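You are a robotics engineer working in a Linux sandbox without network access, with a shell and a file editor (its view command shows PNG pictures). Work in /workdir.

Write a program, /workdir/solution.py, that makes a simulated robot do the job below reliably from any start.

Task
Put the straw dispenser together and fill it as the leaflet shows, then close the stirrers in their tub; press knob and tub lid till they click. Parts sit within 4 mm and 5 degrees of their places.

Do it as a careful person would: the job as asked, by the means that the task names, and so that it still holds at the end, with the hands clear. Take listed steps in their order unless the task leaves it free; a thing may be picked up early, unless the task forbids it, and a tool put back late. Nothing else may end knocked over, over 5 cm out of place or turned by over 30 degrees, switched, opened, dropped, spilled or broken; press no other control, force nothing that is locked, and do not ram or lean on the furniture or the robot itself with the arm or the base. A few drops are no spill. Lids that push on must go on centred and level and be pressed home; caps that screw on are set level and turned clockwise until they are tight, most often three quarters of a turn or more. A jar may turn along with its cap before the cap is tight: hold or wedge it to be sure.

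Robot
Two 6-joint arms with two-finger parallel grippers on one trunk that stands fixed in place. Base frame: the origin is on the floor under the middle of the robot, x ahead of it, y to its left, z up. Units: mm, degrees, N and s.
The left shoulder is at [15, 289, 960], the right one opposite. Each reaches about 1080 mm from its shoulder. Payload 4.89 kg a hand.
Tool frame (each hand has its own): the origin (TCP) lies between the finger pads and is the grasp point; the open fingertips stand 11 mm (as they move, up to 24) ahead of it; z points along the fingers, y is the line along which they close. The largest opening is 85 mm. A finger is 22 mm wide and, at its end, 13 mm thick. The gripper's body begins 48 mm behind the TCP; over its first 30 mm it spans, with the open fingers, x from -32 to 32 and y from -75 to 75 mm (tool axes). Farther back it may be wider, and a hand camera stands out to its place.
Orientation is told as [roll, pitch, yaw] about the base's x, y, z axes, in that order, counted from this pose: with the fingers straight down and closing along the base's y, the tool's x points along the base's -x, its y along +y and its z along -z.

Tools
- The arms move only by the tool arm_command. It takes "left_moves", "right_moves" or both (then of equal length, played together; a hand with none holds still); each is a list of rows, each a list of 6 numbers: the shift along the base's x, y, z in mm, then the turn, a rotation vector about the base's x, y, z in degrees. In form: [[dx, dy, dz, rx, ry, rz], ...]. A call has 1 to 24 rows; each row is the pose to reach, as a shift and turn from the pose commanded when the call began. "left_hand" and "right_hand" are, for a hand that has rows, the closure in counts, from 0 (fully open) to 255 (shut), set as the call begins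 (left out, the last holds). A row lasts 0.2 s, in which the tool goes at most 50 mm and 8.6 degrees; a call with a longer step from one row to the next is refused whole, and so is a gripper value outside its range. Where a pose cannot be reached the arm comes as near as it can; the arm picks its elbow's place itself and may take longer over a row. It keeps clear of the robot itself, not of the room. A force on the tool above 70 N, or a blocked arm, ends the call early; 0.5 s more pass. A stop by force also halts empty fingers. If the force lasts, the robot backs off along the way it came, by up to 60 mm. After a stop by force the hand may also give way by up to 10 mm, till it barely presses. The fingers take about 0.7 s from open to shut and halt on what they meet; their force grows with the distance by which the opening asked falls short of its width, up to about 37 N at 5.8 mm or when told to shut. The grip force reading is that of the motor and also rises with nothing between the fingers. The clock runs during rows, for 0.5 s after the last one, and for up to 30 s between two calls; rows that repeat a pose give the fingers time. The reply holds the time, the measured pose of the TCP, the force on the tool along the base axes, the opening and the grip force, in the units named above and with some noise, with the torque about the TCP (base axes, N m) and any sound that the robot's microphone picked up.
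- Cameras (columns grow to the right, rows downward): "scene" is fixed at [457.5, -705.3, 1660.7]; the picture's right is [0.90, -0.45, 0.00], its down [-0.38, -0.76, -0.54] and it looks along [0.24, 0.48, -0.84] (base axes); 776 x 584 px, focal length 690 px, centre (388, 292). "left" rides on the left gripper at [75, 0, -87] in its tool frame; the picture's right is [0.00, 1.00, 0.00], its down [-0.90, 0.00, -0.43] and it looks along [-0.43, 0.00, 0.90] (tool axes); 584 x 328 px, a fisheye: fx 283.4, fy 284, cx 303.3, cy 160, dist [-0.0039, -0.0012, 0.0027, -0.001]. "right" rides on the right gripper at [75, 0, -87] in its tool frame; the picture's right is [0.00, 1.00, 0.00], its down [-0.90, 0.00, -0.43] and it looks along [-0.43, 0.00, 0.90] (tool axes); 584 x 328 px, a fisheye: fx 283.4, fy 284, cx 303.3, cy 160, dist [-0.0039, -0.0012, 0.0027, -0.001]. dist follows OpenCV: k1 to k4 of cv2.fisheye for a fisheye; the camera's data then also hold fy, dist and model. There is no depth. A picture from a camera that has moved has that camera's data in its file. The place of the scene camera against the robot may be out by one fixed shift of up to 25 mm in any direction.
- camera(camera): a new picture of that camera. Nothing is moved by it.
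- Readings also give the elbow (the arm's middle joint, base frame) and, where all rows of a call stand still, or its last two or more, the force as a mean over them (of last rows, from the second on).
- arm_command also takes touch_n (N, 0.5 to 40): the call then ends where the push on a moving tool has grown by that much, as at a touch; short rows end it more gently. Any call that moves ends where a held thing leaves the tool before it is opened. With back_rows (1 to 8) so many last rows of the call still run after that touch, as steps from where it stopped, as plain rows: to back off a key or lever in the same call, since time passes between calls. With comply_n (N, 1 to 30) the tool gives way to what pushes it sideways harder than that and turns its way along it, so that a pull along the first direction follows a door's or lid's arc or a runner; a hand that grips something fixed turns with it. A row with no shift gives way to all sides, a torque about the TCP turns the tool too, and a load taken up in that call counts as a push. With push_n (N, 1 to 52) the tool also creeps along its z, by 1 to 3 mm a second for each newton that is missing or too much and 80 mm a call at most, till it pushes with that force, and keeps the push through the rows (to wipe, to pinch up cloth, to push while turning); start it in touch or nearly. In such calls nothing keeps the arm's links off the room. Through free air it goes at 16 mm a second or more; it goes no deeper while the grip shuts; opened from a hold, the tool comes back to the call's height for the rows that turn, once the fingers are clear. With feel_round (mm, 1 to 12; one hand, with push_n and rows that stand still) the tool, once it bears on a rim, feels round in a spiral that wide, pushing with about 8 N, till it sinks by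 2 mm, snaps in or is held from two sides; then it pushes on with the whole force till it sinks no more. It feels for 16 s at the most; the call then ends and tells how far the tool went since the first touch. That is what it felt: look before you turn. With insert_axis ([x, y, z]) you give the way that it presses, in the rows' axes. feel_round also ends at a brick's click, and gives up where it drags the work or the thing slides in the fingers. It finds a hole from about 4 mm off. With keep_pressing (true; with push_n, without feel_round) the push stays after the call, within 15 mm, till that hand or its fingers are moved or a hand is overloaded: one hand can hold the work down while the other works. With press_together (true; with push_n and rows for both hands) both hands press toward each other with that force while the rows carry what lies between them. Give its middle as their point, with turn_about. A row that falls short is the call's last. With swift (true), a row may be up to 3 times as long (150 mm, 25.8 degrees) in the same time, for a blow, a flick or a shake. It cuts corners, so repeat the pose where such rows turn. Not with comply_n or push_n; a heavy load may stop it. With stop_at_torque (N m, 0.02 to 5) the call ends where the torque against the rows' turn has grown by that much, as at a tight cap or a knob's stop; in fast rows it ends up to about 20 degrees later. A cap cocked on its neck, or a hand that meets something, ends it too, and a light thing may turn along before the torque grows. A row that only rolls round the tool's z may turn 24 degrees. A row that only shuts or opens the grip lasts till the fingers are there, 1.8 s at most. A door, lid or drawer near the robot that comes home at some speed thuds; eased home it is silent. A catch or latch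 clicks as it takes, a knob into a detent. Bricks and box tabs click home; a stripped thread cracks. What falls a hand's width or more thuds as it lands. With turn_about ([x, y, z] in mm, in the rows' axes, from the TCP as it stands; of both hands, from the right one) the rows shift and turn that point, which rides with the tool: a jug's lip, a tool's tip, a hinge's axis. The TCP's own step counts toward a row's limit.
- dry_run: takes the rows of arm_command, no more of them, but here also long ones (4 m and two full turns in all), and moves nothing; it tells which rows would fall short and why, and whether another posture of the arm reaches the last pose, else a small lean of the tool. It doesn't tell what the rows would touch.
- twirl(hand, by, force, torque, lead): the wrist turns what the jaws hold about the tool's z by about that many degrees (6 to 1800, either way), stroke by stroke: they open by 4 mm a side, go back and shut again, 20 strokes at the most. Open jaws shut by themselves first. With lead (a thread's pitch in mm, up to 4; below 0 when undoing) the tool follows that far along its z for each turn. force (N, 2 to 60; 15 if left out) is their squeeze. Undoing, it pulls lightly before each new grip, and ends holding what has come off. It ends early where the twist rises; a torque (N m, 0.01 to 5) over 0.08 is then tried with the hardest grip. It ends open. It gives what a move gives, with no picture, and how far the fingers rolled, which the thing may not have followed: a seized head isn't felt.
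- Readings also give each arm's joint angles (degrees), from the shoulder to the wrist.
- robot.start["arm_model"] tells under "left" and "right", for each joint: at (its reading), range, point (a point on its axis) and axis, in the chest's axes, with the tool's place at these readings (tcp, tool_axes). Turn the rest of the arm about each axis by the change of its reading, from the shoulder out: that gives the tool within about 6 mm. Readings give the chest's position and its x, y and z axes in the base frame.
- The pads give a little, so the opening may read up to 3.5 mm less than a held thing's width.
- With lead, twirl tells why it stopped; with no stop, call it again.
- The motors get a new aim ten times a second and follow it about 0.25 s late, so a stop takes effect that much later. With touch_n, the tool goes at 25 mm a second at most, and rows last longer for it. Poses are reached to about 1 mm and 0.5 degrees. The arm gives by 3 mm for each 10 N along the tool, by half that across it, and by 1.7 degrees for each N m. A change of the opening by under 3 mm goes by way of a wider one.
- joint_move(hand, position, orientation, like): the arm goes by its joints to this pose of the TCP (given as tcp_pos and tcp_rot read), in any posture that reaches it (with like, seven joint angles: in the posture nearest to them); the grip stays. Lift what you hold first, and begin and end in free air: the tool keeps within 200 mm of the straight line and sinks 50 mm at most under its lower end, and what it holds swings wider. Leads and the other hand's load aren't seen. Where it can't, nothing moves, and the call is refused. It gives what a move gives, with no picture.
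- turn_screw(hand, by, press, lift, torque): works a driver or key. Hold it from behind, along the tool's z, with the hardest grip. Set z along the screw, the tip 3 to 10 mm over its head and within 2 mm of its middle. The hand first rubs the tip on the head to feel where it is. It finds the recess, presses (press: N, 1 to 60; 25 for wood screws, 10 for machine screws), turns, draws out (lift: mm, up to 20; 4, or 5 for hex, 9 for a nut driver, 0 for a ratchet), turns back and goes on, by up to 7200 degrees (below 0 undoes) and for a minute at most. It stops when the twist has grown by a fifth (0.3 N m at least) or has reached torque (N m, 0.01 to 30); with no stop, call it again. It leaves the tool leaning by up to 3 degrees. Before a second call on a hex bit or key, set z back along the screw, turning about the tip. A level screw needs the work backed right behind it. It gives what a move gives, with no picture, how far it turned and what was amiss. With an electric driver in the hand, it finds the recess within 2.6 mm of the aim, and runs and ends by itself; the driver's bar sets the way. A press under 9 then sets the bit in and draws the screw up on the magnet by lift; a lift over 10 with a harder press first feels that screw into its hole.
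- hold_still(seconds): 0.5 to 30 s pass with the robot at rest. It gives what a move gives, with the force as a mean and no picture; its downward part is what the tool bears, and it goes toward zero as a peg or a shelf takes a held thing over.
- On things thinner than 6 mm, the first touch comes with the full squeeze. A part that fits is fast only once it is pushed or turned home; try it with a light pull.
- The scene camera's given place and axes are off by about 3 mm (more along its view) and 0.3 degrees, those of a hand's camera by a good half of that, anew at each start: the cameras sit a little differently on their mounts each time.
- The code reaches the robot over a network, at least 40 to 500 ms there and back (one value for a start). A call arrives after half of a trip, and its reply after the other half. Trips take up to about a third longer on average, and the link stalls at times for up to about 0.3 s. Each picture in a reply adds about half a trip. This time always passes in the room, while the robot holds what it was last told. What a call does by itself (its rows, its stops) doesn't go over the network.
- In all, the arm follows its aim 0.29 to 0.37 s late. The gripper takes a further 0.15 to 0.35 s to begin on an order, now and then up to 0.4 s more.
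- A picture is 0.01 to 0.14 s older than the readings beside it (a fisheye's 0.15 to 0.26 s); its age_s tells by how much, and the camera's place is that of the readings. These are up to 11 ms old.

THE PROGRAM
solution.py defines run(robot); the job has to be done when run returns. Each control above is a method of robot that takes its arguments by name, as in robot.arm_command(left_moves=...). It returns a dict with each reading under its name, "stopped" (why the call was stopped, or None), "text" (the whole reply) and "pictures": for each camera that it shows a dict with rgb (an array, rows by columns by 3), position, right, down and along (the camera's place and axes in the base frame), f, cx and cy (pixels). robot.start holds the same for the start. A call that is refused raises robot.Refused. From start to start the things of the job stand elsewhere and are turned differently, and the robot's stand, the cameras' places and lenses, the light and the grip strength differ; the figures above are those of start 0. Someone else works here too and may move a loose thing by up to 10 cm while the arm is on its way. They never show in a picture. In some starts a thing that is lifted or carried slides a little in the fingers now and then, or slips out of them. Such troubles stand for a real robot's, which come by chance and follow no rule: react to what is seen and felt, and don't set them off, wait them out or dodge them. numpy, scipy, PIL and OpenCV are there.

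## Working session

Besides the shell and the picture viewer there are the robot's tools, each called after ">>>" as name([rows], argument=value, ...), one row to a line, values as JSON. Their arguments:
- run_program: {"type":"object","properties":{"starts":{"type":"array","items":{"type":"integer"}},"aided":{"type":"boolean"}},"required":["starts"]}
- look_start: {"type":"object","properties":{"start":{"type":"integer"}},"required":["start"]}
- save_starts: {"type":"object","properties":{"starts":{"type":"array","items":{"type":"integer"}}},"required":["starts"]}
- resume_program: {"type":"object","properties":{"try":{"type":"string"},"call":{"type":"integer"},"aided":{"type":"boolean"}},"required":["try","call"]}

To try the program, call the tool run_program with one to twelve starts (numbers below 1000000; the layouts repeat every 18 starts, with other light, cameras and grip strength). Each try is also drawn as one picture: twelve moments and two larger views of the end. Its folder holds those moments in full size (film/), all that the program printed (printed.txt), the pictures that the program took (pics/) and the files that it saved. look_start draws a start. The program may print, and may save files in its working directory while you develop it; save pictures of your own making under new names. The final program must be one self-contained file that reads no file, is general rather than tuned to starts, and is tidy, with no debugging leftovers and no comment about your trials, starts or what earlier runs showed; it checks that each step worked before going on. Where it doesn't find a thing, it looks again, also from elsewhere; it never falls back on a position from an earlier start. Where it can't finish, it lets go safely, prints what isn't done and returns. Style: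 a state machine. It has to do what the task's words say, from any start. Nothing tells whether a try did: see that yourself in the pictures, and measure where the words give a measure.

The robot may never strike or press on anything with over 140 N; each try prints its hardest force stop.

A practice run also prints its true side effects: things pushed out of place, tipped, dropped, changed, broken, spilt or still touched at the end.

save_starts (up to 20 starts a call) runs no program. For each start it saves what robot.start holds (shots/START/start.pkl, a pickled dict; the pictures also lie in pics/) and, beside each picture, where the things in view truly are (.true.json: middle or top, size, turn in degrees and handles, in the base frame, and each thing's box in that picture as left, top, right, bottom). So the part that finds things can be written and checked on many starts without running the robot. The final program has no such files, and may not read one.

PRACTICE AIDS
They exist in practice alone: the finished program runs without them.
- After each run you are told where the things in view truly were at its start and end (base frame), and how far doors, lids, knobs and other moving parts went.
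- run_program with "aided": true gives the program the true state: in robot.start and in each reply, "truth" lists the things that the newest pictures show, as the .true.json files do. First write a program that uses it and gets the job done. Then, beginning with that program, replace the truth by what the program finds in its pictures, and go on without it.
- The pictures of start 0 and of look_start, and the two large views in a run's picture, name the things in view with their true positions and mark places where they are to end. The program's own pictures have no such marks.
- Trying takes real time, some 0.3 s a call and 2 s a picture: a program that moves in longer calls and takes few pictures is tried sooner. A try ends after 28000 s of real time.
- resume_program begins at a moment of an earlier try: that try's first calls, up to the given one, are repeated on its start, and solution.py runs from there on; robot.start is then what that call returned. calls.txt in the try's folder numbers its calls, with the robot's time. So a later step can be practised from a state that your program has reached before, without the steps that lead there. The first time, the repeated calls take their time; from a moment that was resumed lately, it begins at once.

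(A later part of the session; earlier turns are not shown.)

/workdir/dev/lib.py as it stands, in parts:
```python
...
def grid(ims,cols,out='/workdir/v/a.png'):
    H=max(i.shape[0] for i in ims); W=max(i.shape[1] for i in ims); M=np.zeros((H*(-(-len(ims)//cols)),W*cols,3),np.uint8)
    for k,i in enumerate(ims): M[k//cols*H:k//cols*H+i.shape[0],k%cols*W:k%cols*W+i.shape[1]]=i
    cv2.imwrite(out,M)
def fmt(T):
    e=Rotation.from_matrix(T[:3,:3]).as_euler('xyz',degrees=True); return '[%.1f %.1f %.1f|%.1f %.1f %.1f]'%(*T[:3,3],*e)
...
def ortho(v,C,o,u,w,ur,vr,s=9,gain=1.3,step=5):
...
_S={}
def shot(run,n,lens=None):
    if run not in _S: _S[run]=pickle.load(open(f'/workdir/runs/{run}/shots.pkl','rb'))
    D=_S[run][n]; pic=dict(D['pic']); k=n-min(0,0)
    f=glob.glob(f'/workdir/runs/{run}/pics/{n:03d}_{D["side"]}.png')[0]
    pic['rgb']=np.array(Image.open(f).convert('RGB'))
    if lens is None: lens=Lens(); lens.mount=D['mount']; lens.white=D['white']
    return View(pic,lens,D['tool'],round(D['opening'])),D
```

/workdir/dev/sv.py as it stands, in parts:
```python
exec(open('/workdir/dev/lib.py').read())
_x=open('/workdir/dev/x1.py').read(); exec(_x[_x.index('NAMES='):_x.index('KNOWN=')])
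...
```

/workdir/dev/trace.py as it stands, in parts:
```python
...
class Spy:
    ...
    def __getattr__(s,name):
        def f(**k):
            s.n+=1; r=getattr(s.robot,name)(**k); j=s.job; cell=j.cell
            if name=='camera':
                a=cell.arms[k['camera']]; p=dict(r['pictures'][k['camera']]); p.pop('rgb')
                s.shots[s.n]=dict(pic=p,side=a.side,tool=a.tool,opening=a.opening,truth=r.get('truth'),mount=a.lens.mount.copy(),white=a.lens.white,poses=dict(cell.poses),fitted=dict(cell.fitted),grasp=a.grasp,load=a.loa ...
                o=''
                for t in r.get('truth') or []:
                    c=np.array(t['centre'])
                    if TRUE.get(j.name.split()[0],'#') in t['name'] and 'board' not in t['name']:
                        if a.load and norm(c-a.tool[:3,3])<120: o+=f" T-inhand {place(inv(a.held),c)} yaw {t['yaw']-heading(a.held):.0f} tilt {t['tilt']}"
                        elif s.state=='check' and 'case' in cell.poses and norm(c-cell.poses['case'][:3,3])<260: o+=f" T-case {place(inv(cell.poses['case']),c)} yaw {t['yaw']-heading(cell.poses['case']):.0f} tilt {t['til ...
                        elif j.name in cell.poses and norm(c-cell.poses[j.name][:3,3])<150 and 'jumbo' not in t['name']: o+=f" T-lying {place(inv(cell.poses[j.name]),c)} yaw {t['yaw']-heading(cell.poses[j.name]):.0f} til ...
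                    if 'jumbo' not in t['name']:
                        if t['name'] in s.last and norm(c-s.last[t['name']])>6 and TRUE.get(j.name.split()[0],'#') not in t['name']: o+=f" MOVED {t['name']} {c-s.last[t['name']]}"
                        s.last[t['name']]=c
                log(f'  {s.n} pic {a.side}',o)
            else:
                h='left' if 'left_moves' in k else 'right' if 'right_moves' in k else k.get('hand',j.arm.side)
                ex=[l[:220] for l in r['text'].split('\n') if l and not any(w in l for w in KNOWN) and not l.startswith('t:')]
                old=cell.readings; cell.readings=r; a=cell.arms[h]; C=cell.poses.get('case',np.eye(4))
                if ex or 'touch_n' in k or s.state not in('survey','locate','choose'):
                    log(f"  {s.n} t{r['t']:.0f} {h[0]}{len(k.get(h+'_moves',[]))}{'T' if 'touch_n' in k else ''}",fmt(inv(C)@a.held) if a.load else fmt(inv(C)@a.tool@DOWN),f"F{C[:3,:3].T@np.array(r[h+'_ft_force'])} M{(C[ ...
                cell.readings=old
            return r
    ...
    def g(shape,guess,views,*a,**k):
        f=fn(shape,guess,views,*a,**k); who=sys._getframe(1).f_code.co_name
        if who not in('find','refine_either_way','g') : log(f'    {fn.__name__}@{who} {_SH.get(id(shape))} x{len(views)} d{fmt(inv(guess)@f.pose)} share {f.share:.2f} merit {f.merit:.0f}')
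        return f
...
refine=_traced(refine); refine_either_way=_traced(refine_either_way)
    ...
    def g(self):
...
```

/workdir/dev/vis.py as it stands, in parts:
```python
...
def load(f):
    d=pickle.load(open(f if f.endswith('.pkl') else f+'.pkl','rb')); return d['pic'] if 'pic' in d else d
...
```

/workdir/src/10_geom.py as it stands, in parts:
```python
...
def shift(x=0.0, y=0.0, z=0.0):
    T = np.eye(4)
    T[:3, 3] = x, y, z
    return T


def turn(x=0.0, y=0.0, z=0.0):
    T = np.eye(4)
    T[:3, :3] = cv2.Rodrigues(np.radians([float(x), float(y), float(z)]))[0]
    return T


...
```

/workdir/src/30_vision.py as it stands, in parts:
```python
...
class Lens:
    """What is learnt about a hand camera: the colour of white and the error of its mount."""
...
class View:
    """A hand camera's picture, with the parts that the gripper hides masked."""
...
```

```bash
cd /workdir && cut -c1-220 runs/016_start31/trace.txt | head -230
```

```text
== survey trough n0 t0 cpu1
  3 pic right 
  5 pic right 
  7 pic right 
  9 pic right 
  11 pic right 
  14 pic left 
  16 pic left 
  18 pic left 
  20 pic left 
  22 pic left 
    find board [625.9 -395.8 740.2|-0.0 -0.0 0.1]0.78 [624.9 255.4 739.9|-0.0 0.0 -0.0]0.61
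    find case [621.0 -109.0 739.9|0.0 -0.0 -53.6]0.85 [515.2 -294.7 740.0|-0.0 0.0 92.6]0.31
    find leaflet [825.5 -21.9 740.0|-0.1 0.0 -0.9]0.93 [950.3 -54.0 739.9|-0.0 0.0 -1.4]0.47
    find straw [542.2 -396.3 766.4|-0.0 -0.8 90.4]0.98 [604.1 -396.1 767.3|-0.0 -0.3 90.3]0.99 [573.1 -395.7 767.4|-0.0 -0.1 90.1]0.98 [634.8 -395.5 768.8|-0.0 -0.1 90.2]0.94
    find roller [677.6 -389.8 761.1|-0.0 0.6 -89.9]0.83 [407.6 -258.2 760.2|-0.0 0.6 90.2]0.52
    find knob [495.4 -395.5 762.2|-0.0 1.5 -89.7]0.68
    find trough [748.3 -395.8 748.7|1.5 -0.0 90.5]0.85 [575.5 -398.7 747.1|-2.2 -2.1 92.6]0.46
    find cover [734.9 239.4 747.6|-1.1 0.2 80.8]0.91 [510.9 263.3 743.3|-2.1 0.1 90.1]0.48
    find tub [551.3 358.6 747.4|0.6 -0.2 -0.0]0.88 [506.8 127.2 750.4|0.9 -0.1 -0.0]0.44
    find bundle [529.9 255.2 747.7|-0.0 0.0 -0.0]0.93 [572.6 410.2 748.4|-0.1 0.0 -0.0]0.28
    find lid [530.2 167.6 746.8|-0.7 0.1 -0.0]0.99
    find window [640.7 256.0 746.6|-0.2 0.0 89.9]0.92 [670.3 415.0 746.6|0.1 0.1 0.3]0.25
== arrange trough n22 t38 cpu57
== choose trough n22 t38 cpu59
  25 pic right  T-lying [0.8 1.4 7.2] yaw -181 tilt 0
  27 pic right  T-lying [0.8 1.4 7.2] yaw -181 tilt 0
  29 pic right  T-lying [0.8 1.4 7.2] yaw -181 tilt 0
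    refine@gauge case x3 d[0.1 -0.6 1.3|0.1 0.0 0.1] share 0.83 merit 563
    find case [620.3 -109.2 741.3|0.1 0.0 -53.5]0.84
    refine@gauge case x3 d[-0.3 -0.6 0.0|0.0 0.0 -0.2] share 0.83 merit 559
    plan right 34 [30.0 -27.5 30.4|0.0 -0.0 180.0] 0
== choose trough n29 t83 cpu63
    plan right 34 [30.0 -27.5 30.4|0.0 -0.0 180.0] 0
== locate trough n29 t83 cpu64
  31 pic right  T-lying [0.8 1.4 7.2] yaw -181 tilt 0
  33 pic right  T-lying [0.8 1.4 7.2] yaw -181 tilt 0
    refine_either_way@locate trough x2 d[0.3 0.3 -1.1|-2.9 -0.1 -0.5] share 0.89 merit 99
    find trough [748.1 -394.9 747.9|-9.1 0.0 90.1]0.89
    plan right 39 [-30.0 -27.5 30.4|0.0 -0.0 0.0] 0
== pick trough n33 t95 cpu65
  34 t101 r15 [345.7 -62.3 82.0|-1.1 -0.4 144.0] F[0.2 0.2 0.2] M[-1  1  2] o23.8 g0.1
  35 pic right  T-lying [0.6 0.8 8.4] yaw -180 tilt 0
    refine@pick trough x1 d[0.3 -0.2 0.2|0.1 -0.1 -0.1] share 0.92 merit 41
    refine@pick trough x3 d[0.2 -0.1 -0.1|0.2 0.2 -0.1] share 0.90 merit 138
  36 t103 r3 [346.1 -62.7 83.2|-1.4 0.3 143.5] F[-0.4  0.6  0.6] M[ 1  2 -6] o23.8 g0.0
  37 t104 r3 [345.6 -61.9 81.9|-0.9 0.1 144.0] F[ 0.2 -0.1  0.3] M[-2  2  2] o23.8 g0.0
  38 t106 r3 [346.2 -62.9 81.9|-0.9 0.1 143.5] F[-0.7  0.   0.4] M[-3 -3  1] o23.8 g0.1
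  39 t108 r3 [346.2 -62.9 82.0|-1.4 0.3 143.5] F[ 0.8 -0.2 -0.2] M[-1 -1  1] o23.8 g0.0
  40 t109 r3 [345.9 -62.0 83.1|-1.1 -0.4 144.0] F[0.6 0.  0.8] M[-2  0 -1] o23.8 g0.0
  41 t113 r12T [346.5 -61.2 37.0|-0.9 0.1 143.5] F[-0.3  0.6  0.3] M[0 0 1] o23.8 g0.1
  42 t115 r3 [346.5 -61.2 37.1|-0.8 0.1 143.6] F[ 0.5 -0.5  0.2] M[-1  2  7] o3.2 g31.9
  43 pic right  T-inhand [0.3 0.3 9.4] yaw -180 tilt 0
    refine@pick trough x1 d[0.4 0.2 0.0|0.0 0.0 -0.0] share 0.75 merit 15
  44 t118 r6 [305.8 -66.0 40.9|-0.9 0.1 143.5] F[-0.5  0.4 -0.9] M[ 0 -4 -1] o2.8 g31.8
== carry trough n44 t118 cpu66
  45 t124 r24 [33.2 -7.6 145.4|4.2 -1.3 17.5] F[ 0.2 -0.1 -1.2] M[-2  3  1] o2.8 g31.3
  46 t126 r6 [-0.6 -27.8 138.1|4.9 0.3 -0.0] F[ 0.2  0.3 -0.2] M[-3 -1  0] o2.8 g32.0
== align trough n46 t126 cpu66
  47 pic right  T-inhand [ 1.1 -0.4  4.8] yaw 180 tilt 6
    refine@track trough x1 d[0.1 -0.1 1.2|0.3 0.2 0.5] share 0.66 merit 12
    refine@track trough x1 d[-7.4 -1.3 -2.9|-0.1 3.5 -0.3] share 0.83 merit 20
    refine@align case x1 d[0.1 0.6 0.0|-0.0 0.0 0.1] share 0.78 merit 58
    find case [621.1 -108.6 740.0|-0.0 0.0 -53.7]0.85
  48 t129 r3 [0.2 -28.5 138.6|5.2 -0.3 -0.0] F[ 0.3 -0.3 -0.6] M[-3 -2  1] o2.8 g31.4
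  49 t131 r3 [0.1 -28.5 139.0|4.9 0.2 -0.1] F[ 0.5  0.1 -0.7] M[0 5 0] o2.8 g32.1
  50 t132 r3 [-0.5 -27.9 137.8|4.9 0.2 -0.1] F[ 0.7 -0.3 -0.4] M[-4  2 -4] o2.8 g32.0
  51 t134 r3 [0.3 -27.2 139.0|5.1 -0.2 -0.0] F[ 0.2 -0.1 -1.5] M[-2  1 -1] o2.8 g31.8
  52 t135 r3 [-0.2 -29.0 138.7|5.1 -0.2 -0.0] F[-0.7  0.  -1.1] M[-4  4 -1] o2.8 g31.8
== insert trough n52 t135 cpu68
  53 t141 r24T [-0.7 -27.8 34.6|4.7 -0.3 0.3] F[-1.9 -0.5 -1.2] M[-2  7  6] o3.3 g32.0 stopped in row 24 (right hand): the force on the tool changed by as much as was asked; the commanded pose now lies on the row's line,
!! TROUBLE it caught 24.1 mm short of its seat
== recover trough n53 t141 cpu68
  54 t145 r15 [0.5 -29.8 138.2|5.0 0.1 0.0] F[-0.5  0.6 -0.6] M[-7  1 -1] o2.8 g31.9
== carry trough n54 t145 cpu68
  55 t146 r3 [3.5 -29.3 138.2|5.0 0.1 0.0] F[-0.  -0.9 -0.6] M[-4 -1 -2] o2.8 g32.1
== align trough n55 t146 cpu68
  56 pic right  T-inhand [ 6.3  1.2 19.6] yaw 179 tilt 21
    refine@track trough x1 d[-0.2 -0.3 -0.1|-0.0 -0.1 -0.1] share 0.61 merit 10
    refine@track trough x1 d[11.5 0.1 12.0|0.0 -19.8 0.3] share 0.92 merit 20
    refine@align case x1 d[-0.2 -0.3 -0.0|-0.0 0.0 0.1] share 0.78 merit 64
    find case [620.9 -108.5 739.9|0.0 -0.0 -53.6]0.84
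  57 t150 r5 [2.0 -27.9 139.7|4.8 0.1 -0.3] F[-0.2 -0.7 -0.2] M[-4  2 -1] o2.8 g32.0
  58 t151 r3 [2.8 -27.2 137.6|5.3 0.3 0.1] F[-0.4 -0.5 -0.4] M[-6  0 -2] o2.8 g31.9
  59 t153 r3 [1.7 -28.6 139.1|5.1 -0.3 0.2] F[-0.9  0.1 -1.8] M[-3  0 -3] o2.8 g31.5
  60 t154 r3 [3.0 -28.4 137.7|4.8 0.1 -0.3] F[-0.4  0.7 -1.4] M[ 0  5 -2] o2.8 g31.8
  61 t156 r3 [2.5 -27.9 138.5|5.2 -0.0 0.1] F[-1.  -0.2 -0.6] M[0 1 2] o2.8 g32.2
== insert trough n61 t156 cpu69
  62 t162 r24T [2.2 -28.8 21.5|5.2 -0.0 0.1] F[ 0.8  0.4 -0.6] M[0 3 1] o2.8 g31.8
  63 t163 r5T [2.2 -28.6 9.2|5.2 0.1 0.1] F[-1.  -0.8  1.6] M[-2  2  1] o2.8 g31.9 stopped in row 5 (right hand): the force on the tool changed by as much as was asked; the commanded pose now lies on the row's line, as f
== release trough n63 t163 cpu69
  64 t165 r3 [2.2 -28.6 9.2|5.2 0.1 0.1] F[ 0.4 -0.8  0.4] M[-1 -1  0] o15.1 g0.0
  65 t168 r9T [-24.7 -67.4 37.7|5.4 16.3 1.5] F[-1.1  1.4  1.7] M[-1  2 -2] o15.0 g0.8
  66 t170 r2 [-24.7 -63.7 36.6|5.3 16.3 1.5] F[ 0.  -0.5 -0.4] M[ 0 -3 -3] o14.9 g0.1
  67 t172 r7 [-12.3 -67.1 80.6|5.4 16.3 1.5] F[-0.5 -0.1 -0.2] M[3 2 1] o14.9 g0.1
== check trough n67 t172 cpu69
  68 pic right  T-case [  0.7 -30.5  14.8] yaw 180 tilt 0
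    refine@check case x1 d[0.1 0.6 -0.2|-0.0 -0.0 0.1] share 0.86 merit 58
    refine@check trough x1 d[0.9 -1.6 0.2|-0.1 0.2 -0.1] share 0.93 merit 39
== choose roller n68 t172 cpu69
    plan right 75 [-28.0 -4.6 17.1|15.0 0.0 -0.0] 20
== locate roller n68 t172 cpu70
  70 pic right  T-lying [ 5.1 -1.6  4.9] yaw 90 tilt 90
  72 pic right  T-lying [ 5.1 -1.6  4.9] yaw 90 tilt 90
    refine_either_way@locate roller x2 d[-0.5 -1.3 5.8|0.0 -0.4 -0.1] share 0.87 merit 149
    find roller [676.3 -389.3 767.0|-0.0 0.2 -90.0]0.91
    plan right 71 [-28.0 -4.6 17.1|15.0 0.0 -0.0] 20
== pick roller n72 t180 cpu72
  73 t187 r16 [226.1 -117.2 86.7|14.9 0.3 -36.3] F[ 0.1  0.4 -0.2] M[-1  1 -2] o39.1 g0.1
  74 pic right  T-lying [ 5.7 -0.3 -0.9] yaw 90 tilt 90
    refine@pick roller x1 d[0.4 -0.4 -0.4|0.0 0.0 0.1] share 0.76 merit 48
    refine@pick roller x3 d[0.3 -0.1 -0.0|0.0 0.2 0.1] share 0.83 merit 189
  75 t189 r3 [227.2 -117.4 86.7|14.9 0.3 -36.3] F[ 0.6 -0.7  0. ] M[-2 -1  1] o39.1 g0.0
  76 t192 r12T [234.0 -108.6 42.8|14.9 0.3 -36.3] F[-1.   0.4 -0. ] M[1 1 0] o39.1 g0.1
  77 t195 r3 [234.1 -108.5 43.0|15.0 0.3 -36.3] F[-0.1  0.2  0.7] M[ 2 -1 -1] o29.7 g36.6
  78 pic right  T-inhand [ 5.3 -0.2 -0.9] yaw 90 tilt 90
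    refine@pick roller x1 d[-0.3 0.5 -1.3|0.0 0.6 0.2] share 0.93 merit 37
  79 t197 r6 [259.4 -121.0 60.9|-0.1 0.3 -36.3] F[-0.2 -0.3 -0.4] M[4 1 1] o29.7 g36.7
== carry roller n79 t197 cpu73
  80 t202 r15 [0.1 -0.5 144.6|0.1 0.1 0.1] F[-1.  -0.4 -1.7] M[0 8 2] o29.7 g36.9
== align roller n80 t202 cpu73
  81 pic right  T-inhand [ 5.4  0.2 -0.8] yaw 88 tilt 90
    refine@track roller x1 d[-0.2 -0.7 -1.4|-0.1 0.0 -0.2] share 0.86 merit 34
    refine@track roller x1 d[-2.0 -0.4 -2.1|-0.1 0.2 -0.1] share 0.88 merit 35
    refine@align case x1 d[-0.1 -0.4 -0.1|0.0 -0.0 -0.2] share 0.90 merit 62
    find case [617.3 -110.5 740.0|0.0 -0.0 120.3]0.35
  82 t204 r3 [0.2 -0.9 146.1|0.0 0.1 0.0] F[-0.1 -0.2 -1.1] M[ 1 -1  3] o29.7 g36.8
  83 t206 r3 [0.5 0.1 145.4|-0.5 -0.1 -0.5] F[-0.4  0.6 -0.8] M[ 1  1 -1] o29.7 g36.6
  84 t208 r3 [0.6 0.5 145.4|0.2 -0.3 0.0] F[-0.1  0.3 -0.8] M[-1  0 -1] o29.7 g36.2
  85 t209 r3 [-0.1 0.2 145.4|0.0 0.2 0.0] F[-0.2 -0.3 -1. ] M[-1  3 -2] o29.7 g37.3
  86 t211 r3 [-0.4 0.1 145.2|0.0 0.2 0.0] F[ 0.2  0.7 -1.1] M[ 1  2 -1] o29.7 g36.7
== insert roller n86 t211 cpu74
  87 t215 r19T [0.3 -0.2 65.6|0.2 -0.2 0.0] F[ 0.1  0.6 -0.4] M[-1  8  0] o29.7 g37.3
== release roller n87 t215 cpu74
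  88 t217 r3 [0.5 -0.2 65.8|-0.1 -0.4 0.0] F[-0.1 -0.1  0.1] M[2 0 2] o34.7 g0.0
  89 t220 r7 [-27.4 -15.8 127.6|15.0 -0.4 0.2] F[0.5 0.7 0.8] M[ 0 -1  0] o34.7 g0.1
== check roller n89 t220 cpu74
  90 pic right  T-case [ 5.6  0.  42.8] yaw -90 tilt 90
    refine@check case x1 d[-0.3 0.3 -0.1|0.0 -0.0 -0.1] share 0.71 merit 65
    refine@check roller x1 d[-0.0 0.2 -0.4|0.0 0.1 0.2] share 0.57 merit 27
== choose knob n90 t220 cpu74
    plan right 35 [7.1 0.0 19.4|0.0 12.0 0.0] 0
== locate knob n90 t220 cpu74
  92 pic right  T-lying [-0.6 -1.4  2.8] yaw 90 tilt 90
  94 pic right  T-lying [-0.6 -1.4  2.8] yaw 90 tilt 90
    refine_either_way@locate knob x2 d[-1.1 -1.2 1.7|0.0 -0.4 -0.1] share 0.87 merit 82
    find knob [493.6 -394.7 765.4|-0.0 0.2 -90.0]0.95
    plan right 31 [7.1 0.0 19.4|0.0 12.0 0.0] 0
== pick knob n94 t227 cpu76
  95 t233 r16 [170.1 -280.0 86.0|-0.1 12.8 -35.7] F[-0.1 -0.1  0.4] M[-1  1  0] o44.0 g0.0
  96 pic right  T-lying [ 0.5 -0.2  1.1] yaw 90 tilt 90
    refine@pick knob x1 d[0.6 -0.6 0.1|0.0 -0.1 -0.6] share 0.95 merit 56
    refine@pick knob x3 d[0.2 -0.6 1.6|0.0 -0.9 -0.4] share 0.91 merit 138
  97 t236 r3 [170.0 -279.5 88.7|-0.3 12.2 -36.6] F[ 0.2 -0.   0. ] M[-2  4  2] o44.0 g0.0
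  98 t237 r3 [169.5 -280.3 88.7|-0.3 12.2 -36.6] F[-0.4  0.  -0.1] M[ 1  1 -2] o44.0 g0.1
  99 t239 r3 [169.1 -280.2 87.8|0.3 12.5 -36.0] F[-0.5  0.2  0.1] M[ 2  2 -4] o44.0 g0.0
  100 t240 r3 [170.0 -279.8 87.8|0.1 12.1 -36.0] F[ 0.1 -0.3  0.9] M[ 2 -1  1] o44.0 g0.1
  101 t242 r3 [169.0 -280.2 88.9|-0.4 12.3 -36.6] F[-0.2 -0.2  0.5] M[ 6 -2 -3] o44.0 g0.1
  102 t245 r12T [161.7 -273.9 43.7|-0.4 12.3 -36.6] F[0.3 0.3 0.3] M[-3  0 -1] o44.0 g0.2
  103 t247 r3 [161.8 -273.9 43.9|-0.3 12.3 -36.6] F[-0.   0.3 -0.6] M[-1 -1  1] o29.0 g36.7
  104 pic right  T-inhand [ 0.3  0.  -0.6] yaw 90 tilt 90
    refine@pick knob x1 d[0.3 -0.3 -0.2|-0.0 -0.3 0.1] share 0.88 merit 25
  105 t250 r6 [156.2 -270.1 60.5|-0.4 0.3 -36.5] F[0.1 0.5 0.1] M[-5 -4  0] o29.0 g37.0
== carry knob n105 t250 cpu77
  106 t255 r18 [155.3 -0.6 44.7|0.1 0.0 -0.2] F[-0.3  0.1 -0.1] M[ 0  1 -2] o29.0 g36.6
== align knob n106 t255 cpu77
  107 pic right  T-inhand [-0.1  0.3 -0.9] yaw 89 tilt 90
    refine@track knob x1 d[0.1 -0.3 -0.1|-0.0 -0.1 0.1] share 0.90 merit 27
    refine@track knob x1 d[0.3 -0.2 -0.5|-0.0 0.1 0.1] share 0.90 merit 27
    refine@align case x1 d[0.2 -0.1 -0.0|-0.0 0.0 0.1] share 0.69 merit 19
    find case [620.4 -8.5 740.0|0.0 0.0 123.5]0.29
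  108 t258 r3 [155.5 0.6 43.6|0.1 -0.0 -0.2] F[-0.2 -0.5 -0.7] M[0 3 3] o29.0 g37.0
  109 t260 r3 [156.7 0.1 44.6|0.1 -0.0 0.3] F[-0.   0.1  0.1] M[ 3 -2  0] o29.0 g37.0
  110 t261 r3 [156.1 -0.4 44.6|-0.1 0.4 -0.2] F[ 0.1 -0.2  0.1] M[ 5 -2  3] o29.0 g36.8
  111 t263 r3 [155.6 0.6 44.5|-0.3 -0.3 -0.2] F[-0.2  0.6  0.2] M[ 0 -3  1] o29.0 g36.9
  112 t264 r3 [157.0 0.2 44.6|0.1 -0.0 0.3] F[-0.2 -0.9 -0.8] M[2 2 1] o29.0 g36.5
== insert knob n112 t264 cpu78
  113 t267 r8T [131.4 0.2 45.0|-0.0 0.1 -0.1] F[ 2.5  0.2 -0.1] M[-1  2  1] o29.0 g37.1 heard: snap stopped in row 8 (right hand): the force on the tool changed by as much as was asked; the commanded pose now lies on the
== release knob n113 t267 cpu78
  114 t269 r3 [131.4 0.1 45.0|-0.0 0.1 -0.2] F[-0.3 -0.4 -0.5] M[-1  0 -4] o38.5 g0.1
  115 t271 r7 [147.5 0.5 108.2|-0.0 12.1 -0.3] F[ 0.5 -0.3  0.2] M[-1 -1 -1] o38.5 g0.0
== check knob n115 t271 cpu78
  116 pic right  T-case [131.2   0.9  43.8] yaw 90 tilt 90
    refine@check case x1 d[-0.1 0.2 0.0|-0.0 -0.0 0.0] share 0.69 merit 29
    refine@check knob x1 d[-0.4 -0.3 0.0|0.0 0.0 0.3] share 0.83 merit 20
== choose window n116 t271 cpu79
  119 pic left  T-lying [-1.   0.6 43.4] yaw -180 tilt 0
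  121 pic left  T-lying [-1.   0.6 43.4] yaw -180 tilt 0
  123 pic left  T-lying [-1.   0.6 43.4] yaw -180 tilt 0
    refine@gauge case x3 d[-1.6 -0.2 -0.8|-0.0 0.0 0.2] share 0.76 merit 457
    find case [614.8 -110.8 739.7|-0.0 0.0 -55.1]0.59
    refine@gauge case x3 d[-0.3 -0.0 -0.0|-0.0 -0.0 -0.1] share 0.77 merit 469
    plan left 17 [-25.0 0.0 93.9|0.0 -0.0 0.0] 0
== choose window n123 t289 cpu83
    plan left 17 [-25.0 0.0 93.9|0.0 -0.0 0.0] 0
== locate window n123 t289 cpu83
  125 pic left  T-lying [-1.   0.6 43.4] yaw -180 tilt 0
  127 pic left  T-lying [-1.   0.6 43.4] yaw -180 tilt 0
    refine_either_way@locate window x2 d[-1.3 -0.1 0.7|-0.2 -0.2 0.1] share 0.98 merit 166
    find window [640.6 254.7 747.4|-0.2 -0.2 90.0]0.99
    plan left 17 [-25.0 0.0 93.9|0.0 -0.0 0.0] 0
== pick window n127 t299 cpu85
  128 t304 l15 [-301.2 245.7 145.9|0.5 -0.1 -36.1] F[-0.2  0.3  0.6] M[-1  4 -1] o25.9 g0.1
  129 pic left  T-lying [ 0.4  0.6 42.7] yaw -180 tilt 0
    refine@pick window x1 d[-0.4 -1.5 0.0|0.0 -0.0 0.0] share 0.95 merit 75
    refine@pick window x3 d[-0.9 -0.3 2.0|0.4 0.3 0.2] share 0.77 merit 157
  130 t306 l3 [-301.5 246.2 147.5|0.7 0.4 -36.1] F[-0.6 -0.6  0.9] M[2 0 0] o25.9 g0.1
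  131 t308 l3 [-300.8 246.7 147.4|0.6 0.4 -36.1] F[-0.4  0.   0.1] M[-2 -3  0] o25.9 g0.0
  132 t310 l3 [-301.1 245.5 148.3|0.7 0.4 -36.1] F[ 0.3 -0.3  0.8] M[2 1 3] o25.9 g0.1
  133 t311 l3 [-300.7 247.0 148.2|0.6 0.4 -36.1] F[ 0.9  0.5 -0.3] M[0 3 1] o25.9 g0.1
  134 t313 l3 [-300.3 246.4 147.2|0.6 0.4 -36.1] F[-0.1  0.3  0.4] M[-2 -1 -1] o25.9 g0.1
  135 t316 l11T [-300.7 246.2 104.1|0.6 0.4 -36.1] F[ 0.3 -0.3 -0.2] M[ 1 -2  4] o25.9 g0.0
  136 t318 l3 [-300.7 246.2 104.1|0.6 0.4 -36.1] F[-0.8 -0.1  0.8] M[ 1  6 -6] o5.8 g35.8
  137 pic left  T-inhand [ 0.4  0.3 40.7] yaw -0 tilt 0
    refine@pick window x1 d[0.5 -1.1 0.0|-0.1 0.0 -0.2] share 0.93 merit 26
  138 t321 l6 [-280.2 232.3 42.5|0.6 0.4 -36.1] F[ 1.  -0.3 -0.2] M[4 3 2] o5.8 g36.2
== carry window n138 t321 cpu85
  139 t325 l18 [1.4 -19.6 132.9|-0.0 0.1 -0.1] F[-0.   1.   0.3] M[ 0  0 -2] o5.8 g35.9
== align window n139 t325 cpu85
  140 pic left  T-inhand [-2.7  0.  35.7] yaw -0 tilt 4
    refine@track window x1 d[-1.0 -1.3 -0.1|-0.1 0.0 -0.1] share 0.90 merit 25
    refine@track window x1 d[-3.4 -1.2 -2.6|-0.1 1.8 -0.1] share 0.91 merit 25
    refine@align case x1 d[1.6 -0.0 -0.1|0.0 0.0 -0.1] share 0.76 merit 67
    find case [620.9 -110.4 740.0|0.0 0.0 122.7]0.36
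  141 t329 l3 [-0.5 -16.9 132.6|0.2 -0.3 -0.1] F[ 0.4  0.5 -0.2] M[1 1 3] o5.8 g35.4
  142 t331 l3 [-1.2 -17.3 132.2|-0.1 0.2 -0.1] F[-0.4  0.3 -1.1] M[3 0 0] o5.8 g35.8
  143 t332 l3 [0.0 -18.2 132.7|-0.1 0.2 -0.1] F[ 0.  -1.  -0.8] M[1 2 0] o5.8 g35.5
  144 t334 l3 [0.4 -16.4 132.7|0.2 -0.2 0.4] F[-0.   0.5 -0.6] M[ 1  2 -3] o5.8 g36.5
  145 t335 l3 [0.3 -16.7 132.4|0.2 -0.2 -0.1] F[-0.7 -0.6 -1.2] M[-3  1 -3] o5.8 g35.7
== insert window n145 t335 cpu87
```

View /workdir/start0/pics/000_scene.png

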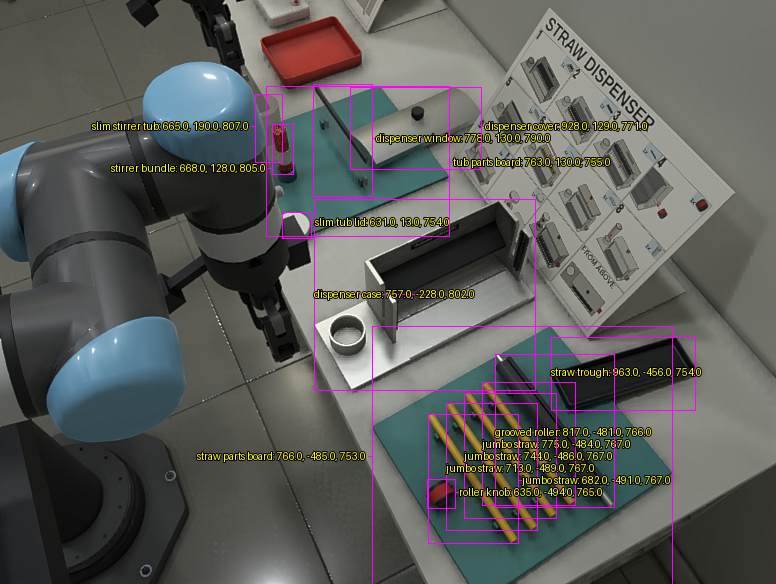

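```bash
cd /workdir && python3 - <<'E'
import re
s=open('dev/lib.py').read()
s=s[:s.index('def shot(')]+'''def shots(run):
    if run not in _S: _S[run]=pickle.load(open(f'/workdir/runs/{run}/shots.pkl','rb'))
    return _S[run]
def shot(run,n,lens=None):
    S=shots(run); D=S[n]; pic=dict(D['pic'])
    if 'png' in D: pic['rgb']=cv2.imdecode(D['png'],1)
    else:
        F=[f for f in sorted(glob.glob(f'/workdir/runs/{run}/pics/*.png')) if '/000_' not in f]
        pic['rgb']=np.array(Image.open(F[sorted(S).index(n)]).convert('RGB'))
    if lens is None: lens=Lens(); lens.mount=D['mount']; lens.white=D['white']
    return View(pic,lens,D['tool'],round(D['opening'])),D
'''
open('dev/lib.py','w').write(s)
t=open('dev/trace.py').read()
t=t.replace("p.pop('rgb')","png=cv2.imencode('.png',p.pop('rgb'))[1]").replace("dict(pic=p,","dict(pic=p,png=png,")
open('dev/trace.py','w').write(t)
E
cat > dev/q.py <<'E'
exec(open('/workdir/dev/lib.py').read())
T=shift(865,-345,767)@turn(z=-92)
ims=[]
for n in (81,83):
    v,D=shot('016_start19',n)
    f=refine(SHAPES['roller'],T,[v],SHAPES['roller'].play); g=refine(SHAPES['roller'],f.pose@turn(z=180),[v],SHAPES['roller'].play)
    print(fmt(f.pose),f.merit,fmt(g.pose),g.merit)
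    ims.append(ortho(v,f.pose,(0,0,0),X,Y,(-150,150),(-30,30),s=4.5,step=10))
for n in (70,72):
    v,D=shot('016_start31',n)
    f=refine(SHAPES['roller'],shift(676.3,-389.3,767)@turn(z=-90),[v],SHAPES['roller'].play)
    ims.append(ortho(v,f.pose,(0,0,0),X,Y,(-150,150),(-30,30),s=4.5,step=10))
grid(ims,1)
E
python3 dev/q.py; cat runs/017_start19/o.txt | head -30
```

```text
[865.6 -345.1 766.1|0.0 0.3 -91.2] 70.73343178890454 [865.7 -345.3 766.0|-0.0 -0.6 88.9] 67.22231944234059
[865.2 -345.5 765.8|0.0 0.5 -91.4] 73.53838630959567 [865.2 -345.9 765.7|-0.0 -0.8 88.6] 70.71406875001446
0 0.2 cmd [0.2 0.  0.  0.  0.  0. ] err [-0.2  0.   0.   0.   0.   0. ] [558.0, -289.8, 1036.4]
0 0.2 cmd [0.4 0.  0.  0.  0.  0. ] err [-0.4  0.   0.   0.   0.   0. ] [558.0, -289.8, 1036.4]
0 0.2 cmd [0.6 0.  0.  0.  0.  0. ] err [-0.6  0.   0.   0.   0.   0. ] [558.0, -289.8, 1036.4]
0 0.2 cmd [0.8 0.  0.  0.  0.  0. ] err [0.2 0.4 0.  0.  0.  0. ] [559.0, -289.4, 1036.4]
0 0.2 cmd [1. 0. 0. 0. 0. 0.] err [0.  0.3 0.  0.  0.  0. ] [559.0, -289.5, 1036.4]
0 0.2 cmd [1.2 0.  0.  0.  0.  0. ] err [-0.2  0.3  0.   0.   0.   0. ] [559.0, -289.5, 1036.4]
0 0.2 cmd [1.4 0.  0.  0.  0.  0. ] err [-0.4  0.3  0.   0.   0.   0. ] [559.0, -289.5, 1036.4]
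0 -0.2 cmd [1.2 0.  0.  0.  0.  0. ] err [-0.2  0.3  0.   0.   0.   0. ] [559.0, -289.5, 1036.4]
0 -0.2 cmd [1. 0. 0. 0. 0. 0.] err [0.  0.3 0.  0.  0.  0. ] [559.0, -289.5, 1036.4]
0 -0.2 cmd [0.8 0.  0.  0.  0.  0. ] err [0.2 0.3 0.  0.  0.  0. ] [559.0, -289.5, 1036.4]
0 -0.2 cmd [0.6 0.  0.  0.  0.  0. ] err [0.4 0.3 0.  0.  0.  0. ] [559.0, -289.5, 1036.4]
0 -0.2 cmd [0.4 0.  0.  0.  0.  0. ] err [-0.1  0.1  0.   0.   0.   0. ] [558.3, -289.7, 1036.4]
0 -0.2 cmd [0.2 0.  0.  0.  0.  0. ] err [0.1 0.1 0.  0.  0.  0. ] [558.3, -289.7, 1036.4]
0 -0.2 cmd [0. 0. 0. 0. 0. 0.] err [0.3 0.1 0.  0.  0.  0. ] [558.3, -289.7, 1036.4]
0 3 cmd [3. 0. 0. 0. 0. 0.] err [0.  0.6 0.2 0.  0.  0. ] [561.0, -289.2, 1036.6]
0 -0.3 cmd [2.7 0.  0.  0.  0.  0. ] err [0.3 0.5 0.3 0.  0.  0. ] [561.0, -289.3, 1036.7]
0 0.3 cmd [3. 0. 0. 0. 0. 0.] err [0.  0.6 0.3 0.  0.  0. ] [561.0, -289.2, 1036.7]
0 0.3 cmd [3.3 0.  0.  0.  0.  0. ] err [-0.3  0.6  0.3  0.   0.   0. ] [561.0, -289.2, 1036.7]
5 0.1 cmd [3.3 0.  0.  0.  0.  0.1] err [-0.3  0.5  0.3  0.   0.  -0.1] [561.0, -289.3, 1036.7]
5 0.1 cmd [3.3 0.  0.  0.  0.  0.2] err [-0.3  0.5  0.3  0.   0.  -0.2] [561.0, -289.3, 1036.7]
5 0.1 cmd [3.3 0.  0.  0.  0.  0.3] err [-0.3  0.5  0.3  0.   0.  -0.3] [561.0, -289.3, 1036.7]
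5 0.1 cmd [3.3 0.  0.  0.  0.  0.4] err [-0.3  0.6  0.3  0.   0.   0.1] [561.0, -289.2, 1036.7]
5 0.1 cmd [3.3 0.  0.  0.  0.  0.5] err [-0.3  0.6  0.3  0.   0.   0. ] [561.0, -289.2, 1036.7]
5 0.1 cmd [3.3 0.  0.  0.  0.  0.6] err [-0.3  0.5  0.3  0.   0.  -0.1] [561.0, -289.3, 1036.7]
5 0.1 cmd [3.3 0.  0.  0.  0.  0.7] err [-0.3  0.5  0.3  0.   0.  -0.2] [561.0, -289.3, 1036.7]
5 -0.1 cmd [3.3 0.  0.  0.  0.  0.6] err [-0.3  0.5  0.3  0.   0.  -0.1] [561.0, -289.3, 1036.7]
5 -0.1 cmd [3.3 0.  0.  0.  0.  0.5] err [-0.3  0.5  0.3  0.   0.   0. ] [561.0, -289.3, 1036.7]
5 -0.1 cmd [3.3 0.  0.  0.  0.  0.4] err [-0.3  0.6  0.3  0.   0.   0.1] [561.0, -289.2, 1036.7]
5 -0.1 cmd [3.3 0.  0.  0.  0.  0.3] err [-0.3  0.6  0.3  0.   0.   0.2] [561.0, -289.2, 1036.7]
5 -0.1 cmd [3.3 0.  0.  0.  0.  0.2] err [-0.3  0.6  0.3  0.   0.   0.3] [561.0, -289.2, 1036.7]
```

View /workdir/v/a.png

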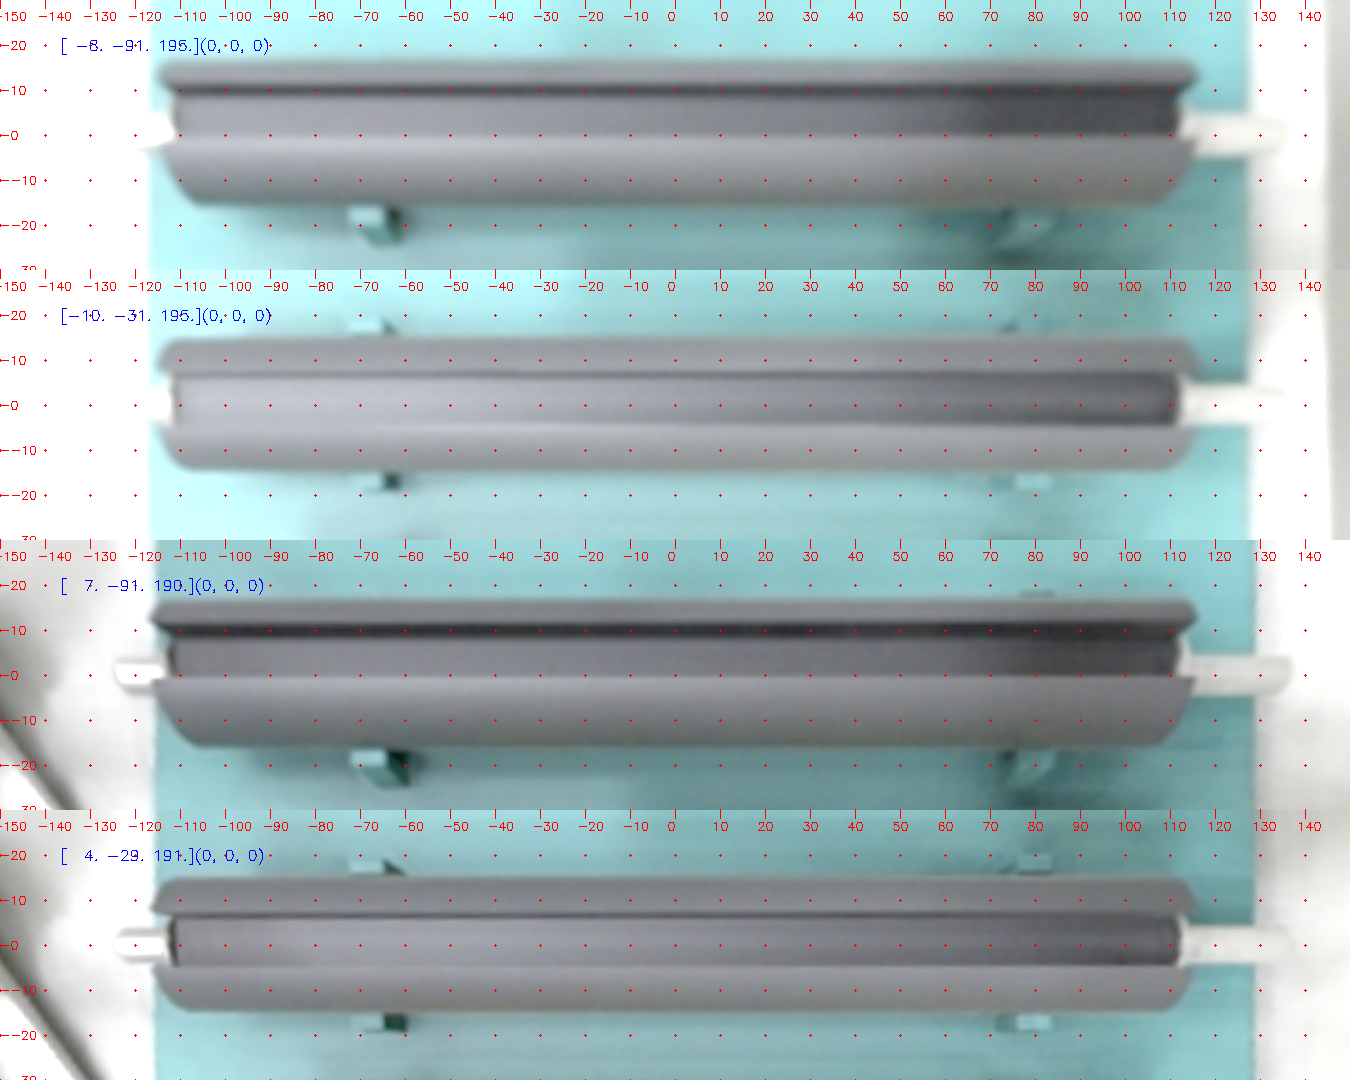

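```bash
cd /workdir && tail -n 22 runs/017_start19/o.txt; cut -c1-200 runs/016_start31/trace.txt | sed -n 231,275p; grep -h "stopped in" runs/016_start31/trace.txt | head -1; sed -n '/def hold_case/,/^def /p' dev/x1.py
```

```text
5 -0.1 cmd [3.3 0.  0.  0.  0.  0.4] err [-0.3  0.6  0.3  0.   0.   0.1] [561.0, -289.2, 1036.7]
5 -0.1 cmd [3.3 0.  0.  0.  0.  0.3] err [-0.3  0.6  0.3  0.   0.   0.2] [561.0, -289.2, 1036.7]
5 -0.1 cmd [3.3 0.  0.  0.  0.  0.2] err [-0.3  0.6  0.3  0.   0.   0.3] [561.0, -289.2, 1036.7]
5 -0.1 cmd [3.3 0.  0.  0.  0.  0.1] err [-0.3  0.5  0.3  0.   0.  -0.1] [561.0, -289.3, 1036.7]
5 -0.1 cmd [3.3 0.  0.  0.  0.  0. ] err [-0.3  0.5  0.3  0.   0.  -0. ] [561.0, -289.3, 1036.7]
5 2 cmd [3.3 0.  0.  0.  0.  2. ] err [-0.3  0.5  0.3  0.   0.   0. ] [561.0, -289.3, 1036.7]
5 -0.2 cmd [3.3 0.  0.  0.  0.  1.8] err [-0.3  0.5  0.3  0.   0.   0.2] [561.0, -289.3, 1036.7]
5 0.2 cmd [3.3 0.  0.  0.  0.  2. ] err [-0.3  0.5  0.3  0.   0.   0. ] [561.0, -289.3, 1036.7]
2 -10 cmd [  3.3   0.  -10.    0.    0.    2. ] err [-0.1  0.3  0.4  0.   0.   0. ] [561.2, -289.5, 1026.8]
2 -10 cmd [  3.3   0.  -20.    0.    0.    2. ] err [0.1 0.2 0.1 0.  0.  0. ] [561.4, -289.6, 1016.5]
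2 -10 cmd [  3.3   0.  -30.    0.    0.    2. ] err [-0.4  0.3 -0.   0.   0.   0. ] [560.9, -289.5, 1006.4]
2 0 cmd [  3.3   0.  -30.    0.    0.    2. ] err [-0.4  0.3  0.1  0.   0.   0. ] [560.9, -289.5, 1006.5]
2 0 cmd [  3.3   0.  -30.    0.    0.    2. ] err [-0.5  0.3  0.1  0.   0.   0. ] [560.8, -289.5, 1006.5]
2 10 cmd [  3.3   0.  -20.    0.    0.    2. ] err [-0.3  0.4 -0.9  0.   0.   0. ] [561.0, -289.4, 1015.5]
1 0.3 cmd [  3.3   0.3 -20.    0.    0.    2. ] err [-0.3  0.1 -0.9  0.   0.   0. ] [561.0, -289.4, 1015.5]
1 0.3 cmd [  3.3   0.6 -20.    0.    0.    2. ] err [-0.5 -0.4  0.1  0.   0.   0. ] [560.8, -289.6, 1016.5]
1 0.3 cmd [  3.3   0.9 -20.    0.    0.    2. ] err [-0.6  0.3  0.4  0.   0.   0. ] [560.7, -288.6, 1016.8]
1 0.3 cmd [  3.3   1.2 -20.    0.    0.    2. ] err [-0.6 -0.   0.4  0.   0.   0. ] [560.7, -288.6, 1016.8]
1 -0.3 cmd [  3.3   0.9 -20.    0.    0.    2. ] err [-0.6  0.3  0.4  0.   0.   0. ] [560.7, -288.6, 1016.8]
1 -0.3 cmd [  3.3   0.6 -20.    0.    0.    2. ] err [ 0.6 -0.2  0.2  0.   0.   0. ] [561.9, -289.4, 1016.6]
1 -0.3 cmd [  3.3   0.3 -20.    0.    0.    2. ] err [0.6 0.1 0.2 0.  0.  0. ] [561.9, -289.4, 1016.6]
1 -0.3 cmd [  3.3  -0.  -20.    0.    0.    2. ] err [-0.5  0.3 -0.6  0.   0.   0. ] [560.8, -289.5, 1015.8]
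  146 t337 l22T [0.5 -17.9 122.1|-0.2 -0.1 -0.1] F[-0.7  0.  -0.2] M[ 0 -1  1] o5.8 g35.5 stopped in row 5 (left hand): the force on the tool changed by as much as was asked; the commanded pose now li
!! TROUBLE it caught 81.5 mm short of its seat
== recover window n146 t337 cpu87
  147 t339 l4 [-0.8 -16.9 133.2|0.2 -0.1 -0.1] F[ 0.  -0.8 -0.4] M[1 0 3] o5.8 g35.6
== carry window n147 t339 cpu87
  148 t340 l3 [-0.3 -17.6 132.8|0.2 -0.1 -0.1] F[-0.6  0.5 -1. ] M[ 2  1 -1] o5.8 g35.0
== align window n148 t340 cpu87
  149 pic left  T-inhand [-3.7  1.6 33.9] yaw -0 tilt 7
    refine@track window x1 d[-0.2 0.2 -0.1|0.0 0.0 0.0] share 0.88 merit 22
    refine@track window x1 d[2.7 0.2 -1.1|0.0 0.4 0.0] share 0.93 merit 23
    refine@align case x1 d[0.2 0.1 -0.0|0.0 0.0 -0.0] share 0.79 merit 73
    find case [626.1 -116.4 740.0|0.0 -0.0 126.6]0.52
  150 t344 l3 [0.4 -16.8 132.4|-0.1 0.4 -0.0] F[-0.3  0.2 -1. ] M[ 1 -1  2] o5.8 g36.1
  151 t346 l3 [2.1 -17.9 132.6|-0.2 -0.3 -0.0] F[-1.2 -0.4 -1.2] M[ 1  1 -1] o5.8 g35.4
  152 t347 l3 [1.6 -17.5 132.9|0.2 0.0 -0.0] F[ 0.7 -0.3 -0.3] M[-2 -2  0] o5.8 g35.8
  153 t349 l3 [0.8 -17.9 132.7|0.2 0.0 -0.0] F[-0.3  0.1 -0.2] M[-2  4 -2] o5.8 g35.8
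  154 t350 l3 [1.4 -17.0 132.5|-0.2 -0.2 0.5] F[0.5 0.2 0. ] M[ 2  3 -3] o5.8 g35.7
== insert window n154 t350 cpu89
  155 t352 l22T [1.1 -17.7 117.5|-0.2 -0.2 0.1] F[-0.2  0.1 -0.8] M[ 2 -3 -1] o5.8 g35.7 stopped in row 6 (left hand): the force on the tool changed by as much as was asked; the commanded pose now lie
!! TROUBLE it caught 76.9 mm short of its seat
== recover window n155 t352 cpu89
  156 t354 l4 [1.0 -17.6 132.6|-0.2 0.1 0.5] F[ 0.5  0.6 -1.3] M[-1 -1  1] o5.8 g36.4
== carry window n156 t354 cpu89
  157 t356 l3 [-0.9 -18.3 133.0|-0.2 0.1 -0.0] F[ 0.7  0.3 -0.4] M[ 0  3 -1] o5.8 g35.5
== align window n157 t356 cpu89
  158 pic left  T-inhand [-5.4  0.9 33.7] yaw -0 tilt 11
    refine@track window x1 d[-0.1 -0.3 0.1|-0.0 0.1 -0.1] share 0.83 merit 21
    refine@track window x1 d[1.7 -0.3 -0.9|-0.0 2.2 -0.1] share 0.93 merit 24
    refine@align case x1 d[-0.1 -0.3 -0.1|0.0 0.0 -0.0] share 0.74 merit 65
    find case [621.3 -110.0 740.0|0.0 -0.0 123.2]0.42
  159 t359 l3 [-0.8 -17.4 132.5|0.3 0.0 -0.0] F[-0.   0.5 -0.6] M[-2  4  3] o5.8 g35.1
  160 t361 l3 [-1.4 -16.7 133.0|0.3 0.0 -0.0] F[-0.1 -0.  -0.1] M[-2  0  1] o5.8 g35.9
  161 t362 l3 [-0.9 -18.1 132.6|-0.2 -0.2 -0.0] F[-1.2  0.1 -1.4] M[-2  0  0] o5.8 g35.5
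  162 t364 l3 [-0.9 -18.1 132.3|-0.2 -0.2 -0.0] F[-0.4 -0.8 -0.4] M[-1 -2 -2] o5.8 g35.7
  163 t366 l3 [-1.9 -17.6 131.7|-0.0 0.5 0.5] F[ 0.3 -0.5 -0.9] M[ 1  1 -1] o5.8 g36.3
== insert window n163 t366 cpu91
  164 t368 l22T [-1.0 -16.6 116.4|0.2 0.1 -0.0] F[-0.2 -0.7 -0.6] M[0 0 0] o5.8 g35.8 stopped in row 7 (left hand): the force on the tool changed by as much as was asked; the commanded pose now lies o
!! TROUBLE it caught 75.9 mm short of its seat
== recover window n164 t368 cpu91
  165 t370 l4 [-2.0 -18.2 131.8|-0.0 0.6 0.5] F[ 0.1 -0.1 -0.8] M[ 1 -2  2] o5.8 g35.1
== carry window n165 t370 cpu91
  166 t371 l3 [-0.5 -18.0 132.9|-0.2 0.0 -0.0] F[ 0.1  0.1 -0.7] M[-3  0 -1] o5.8 g35.4
== align window n166 t371 cpu91
  167 pic left  T-inhand [-10.7   0.9  33. ] yaw -0 tilt 11
    refine@track window x1 d[1.0 0.0 0.0|0.0 0.0 -0.1] share 0.93 merit 24
  53 t141 r24T [-0.7 -27.8 34.6|4.7 -0.3 0.3] F[-1.9 -0.5 -1.2] M[-2  7  6] o3.3 g32.0 stopped in row 24 (right hand): the force on the tool changed by as much as was asked; the commanded pose now lies on the row's line, as far along as the tool got
def hold_case(cell,arm,x=-70):
    O=cell.obstacles(arm,'case'); C=cell.poses['case']
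    opts=[C@shift(x,53.8,124.5)@turn(z=y)@DOWN@shift(z=22-24) for y in(0,180)]
    T=min(opts,key=lambda T:abs(joints_for(arm.side,T)[5]))
    cell.travel(arm,T@APPROACH,24); arm.settle(T@APPROACH); arm.feel(T,6); arm.settle(T); arm.grip(0); arm.send([arm.aim]*2); brief(cell,arm,'holding')
```

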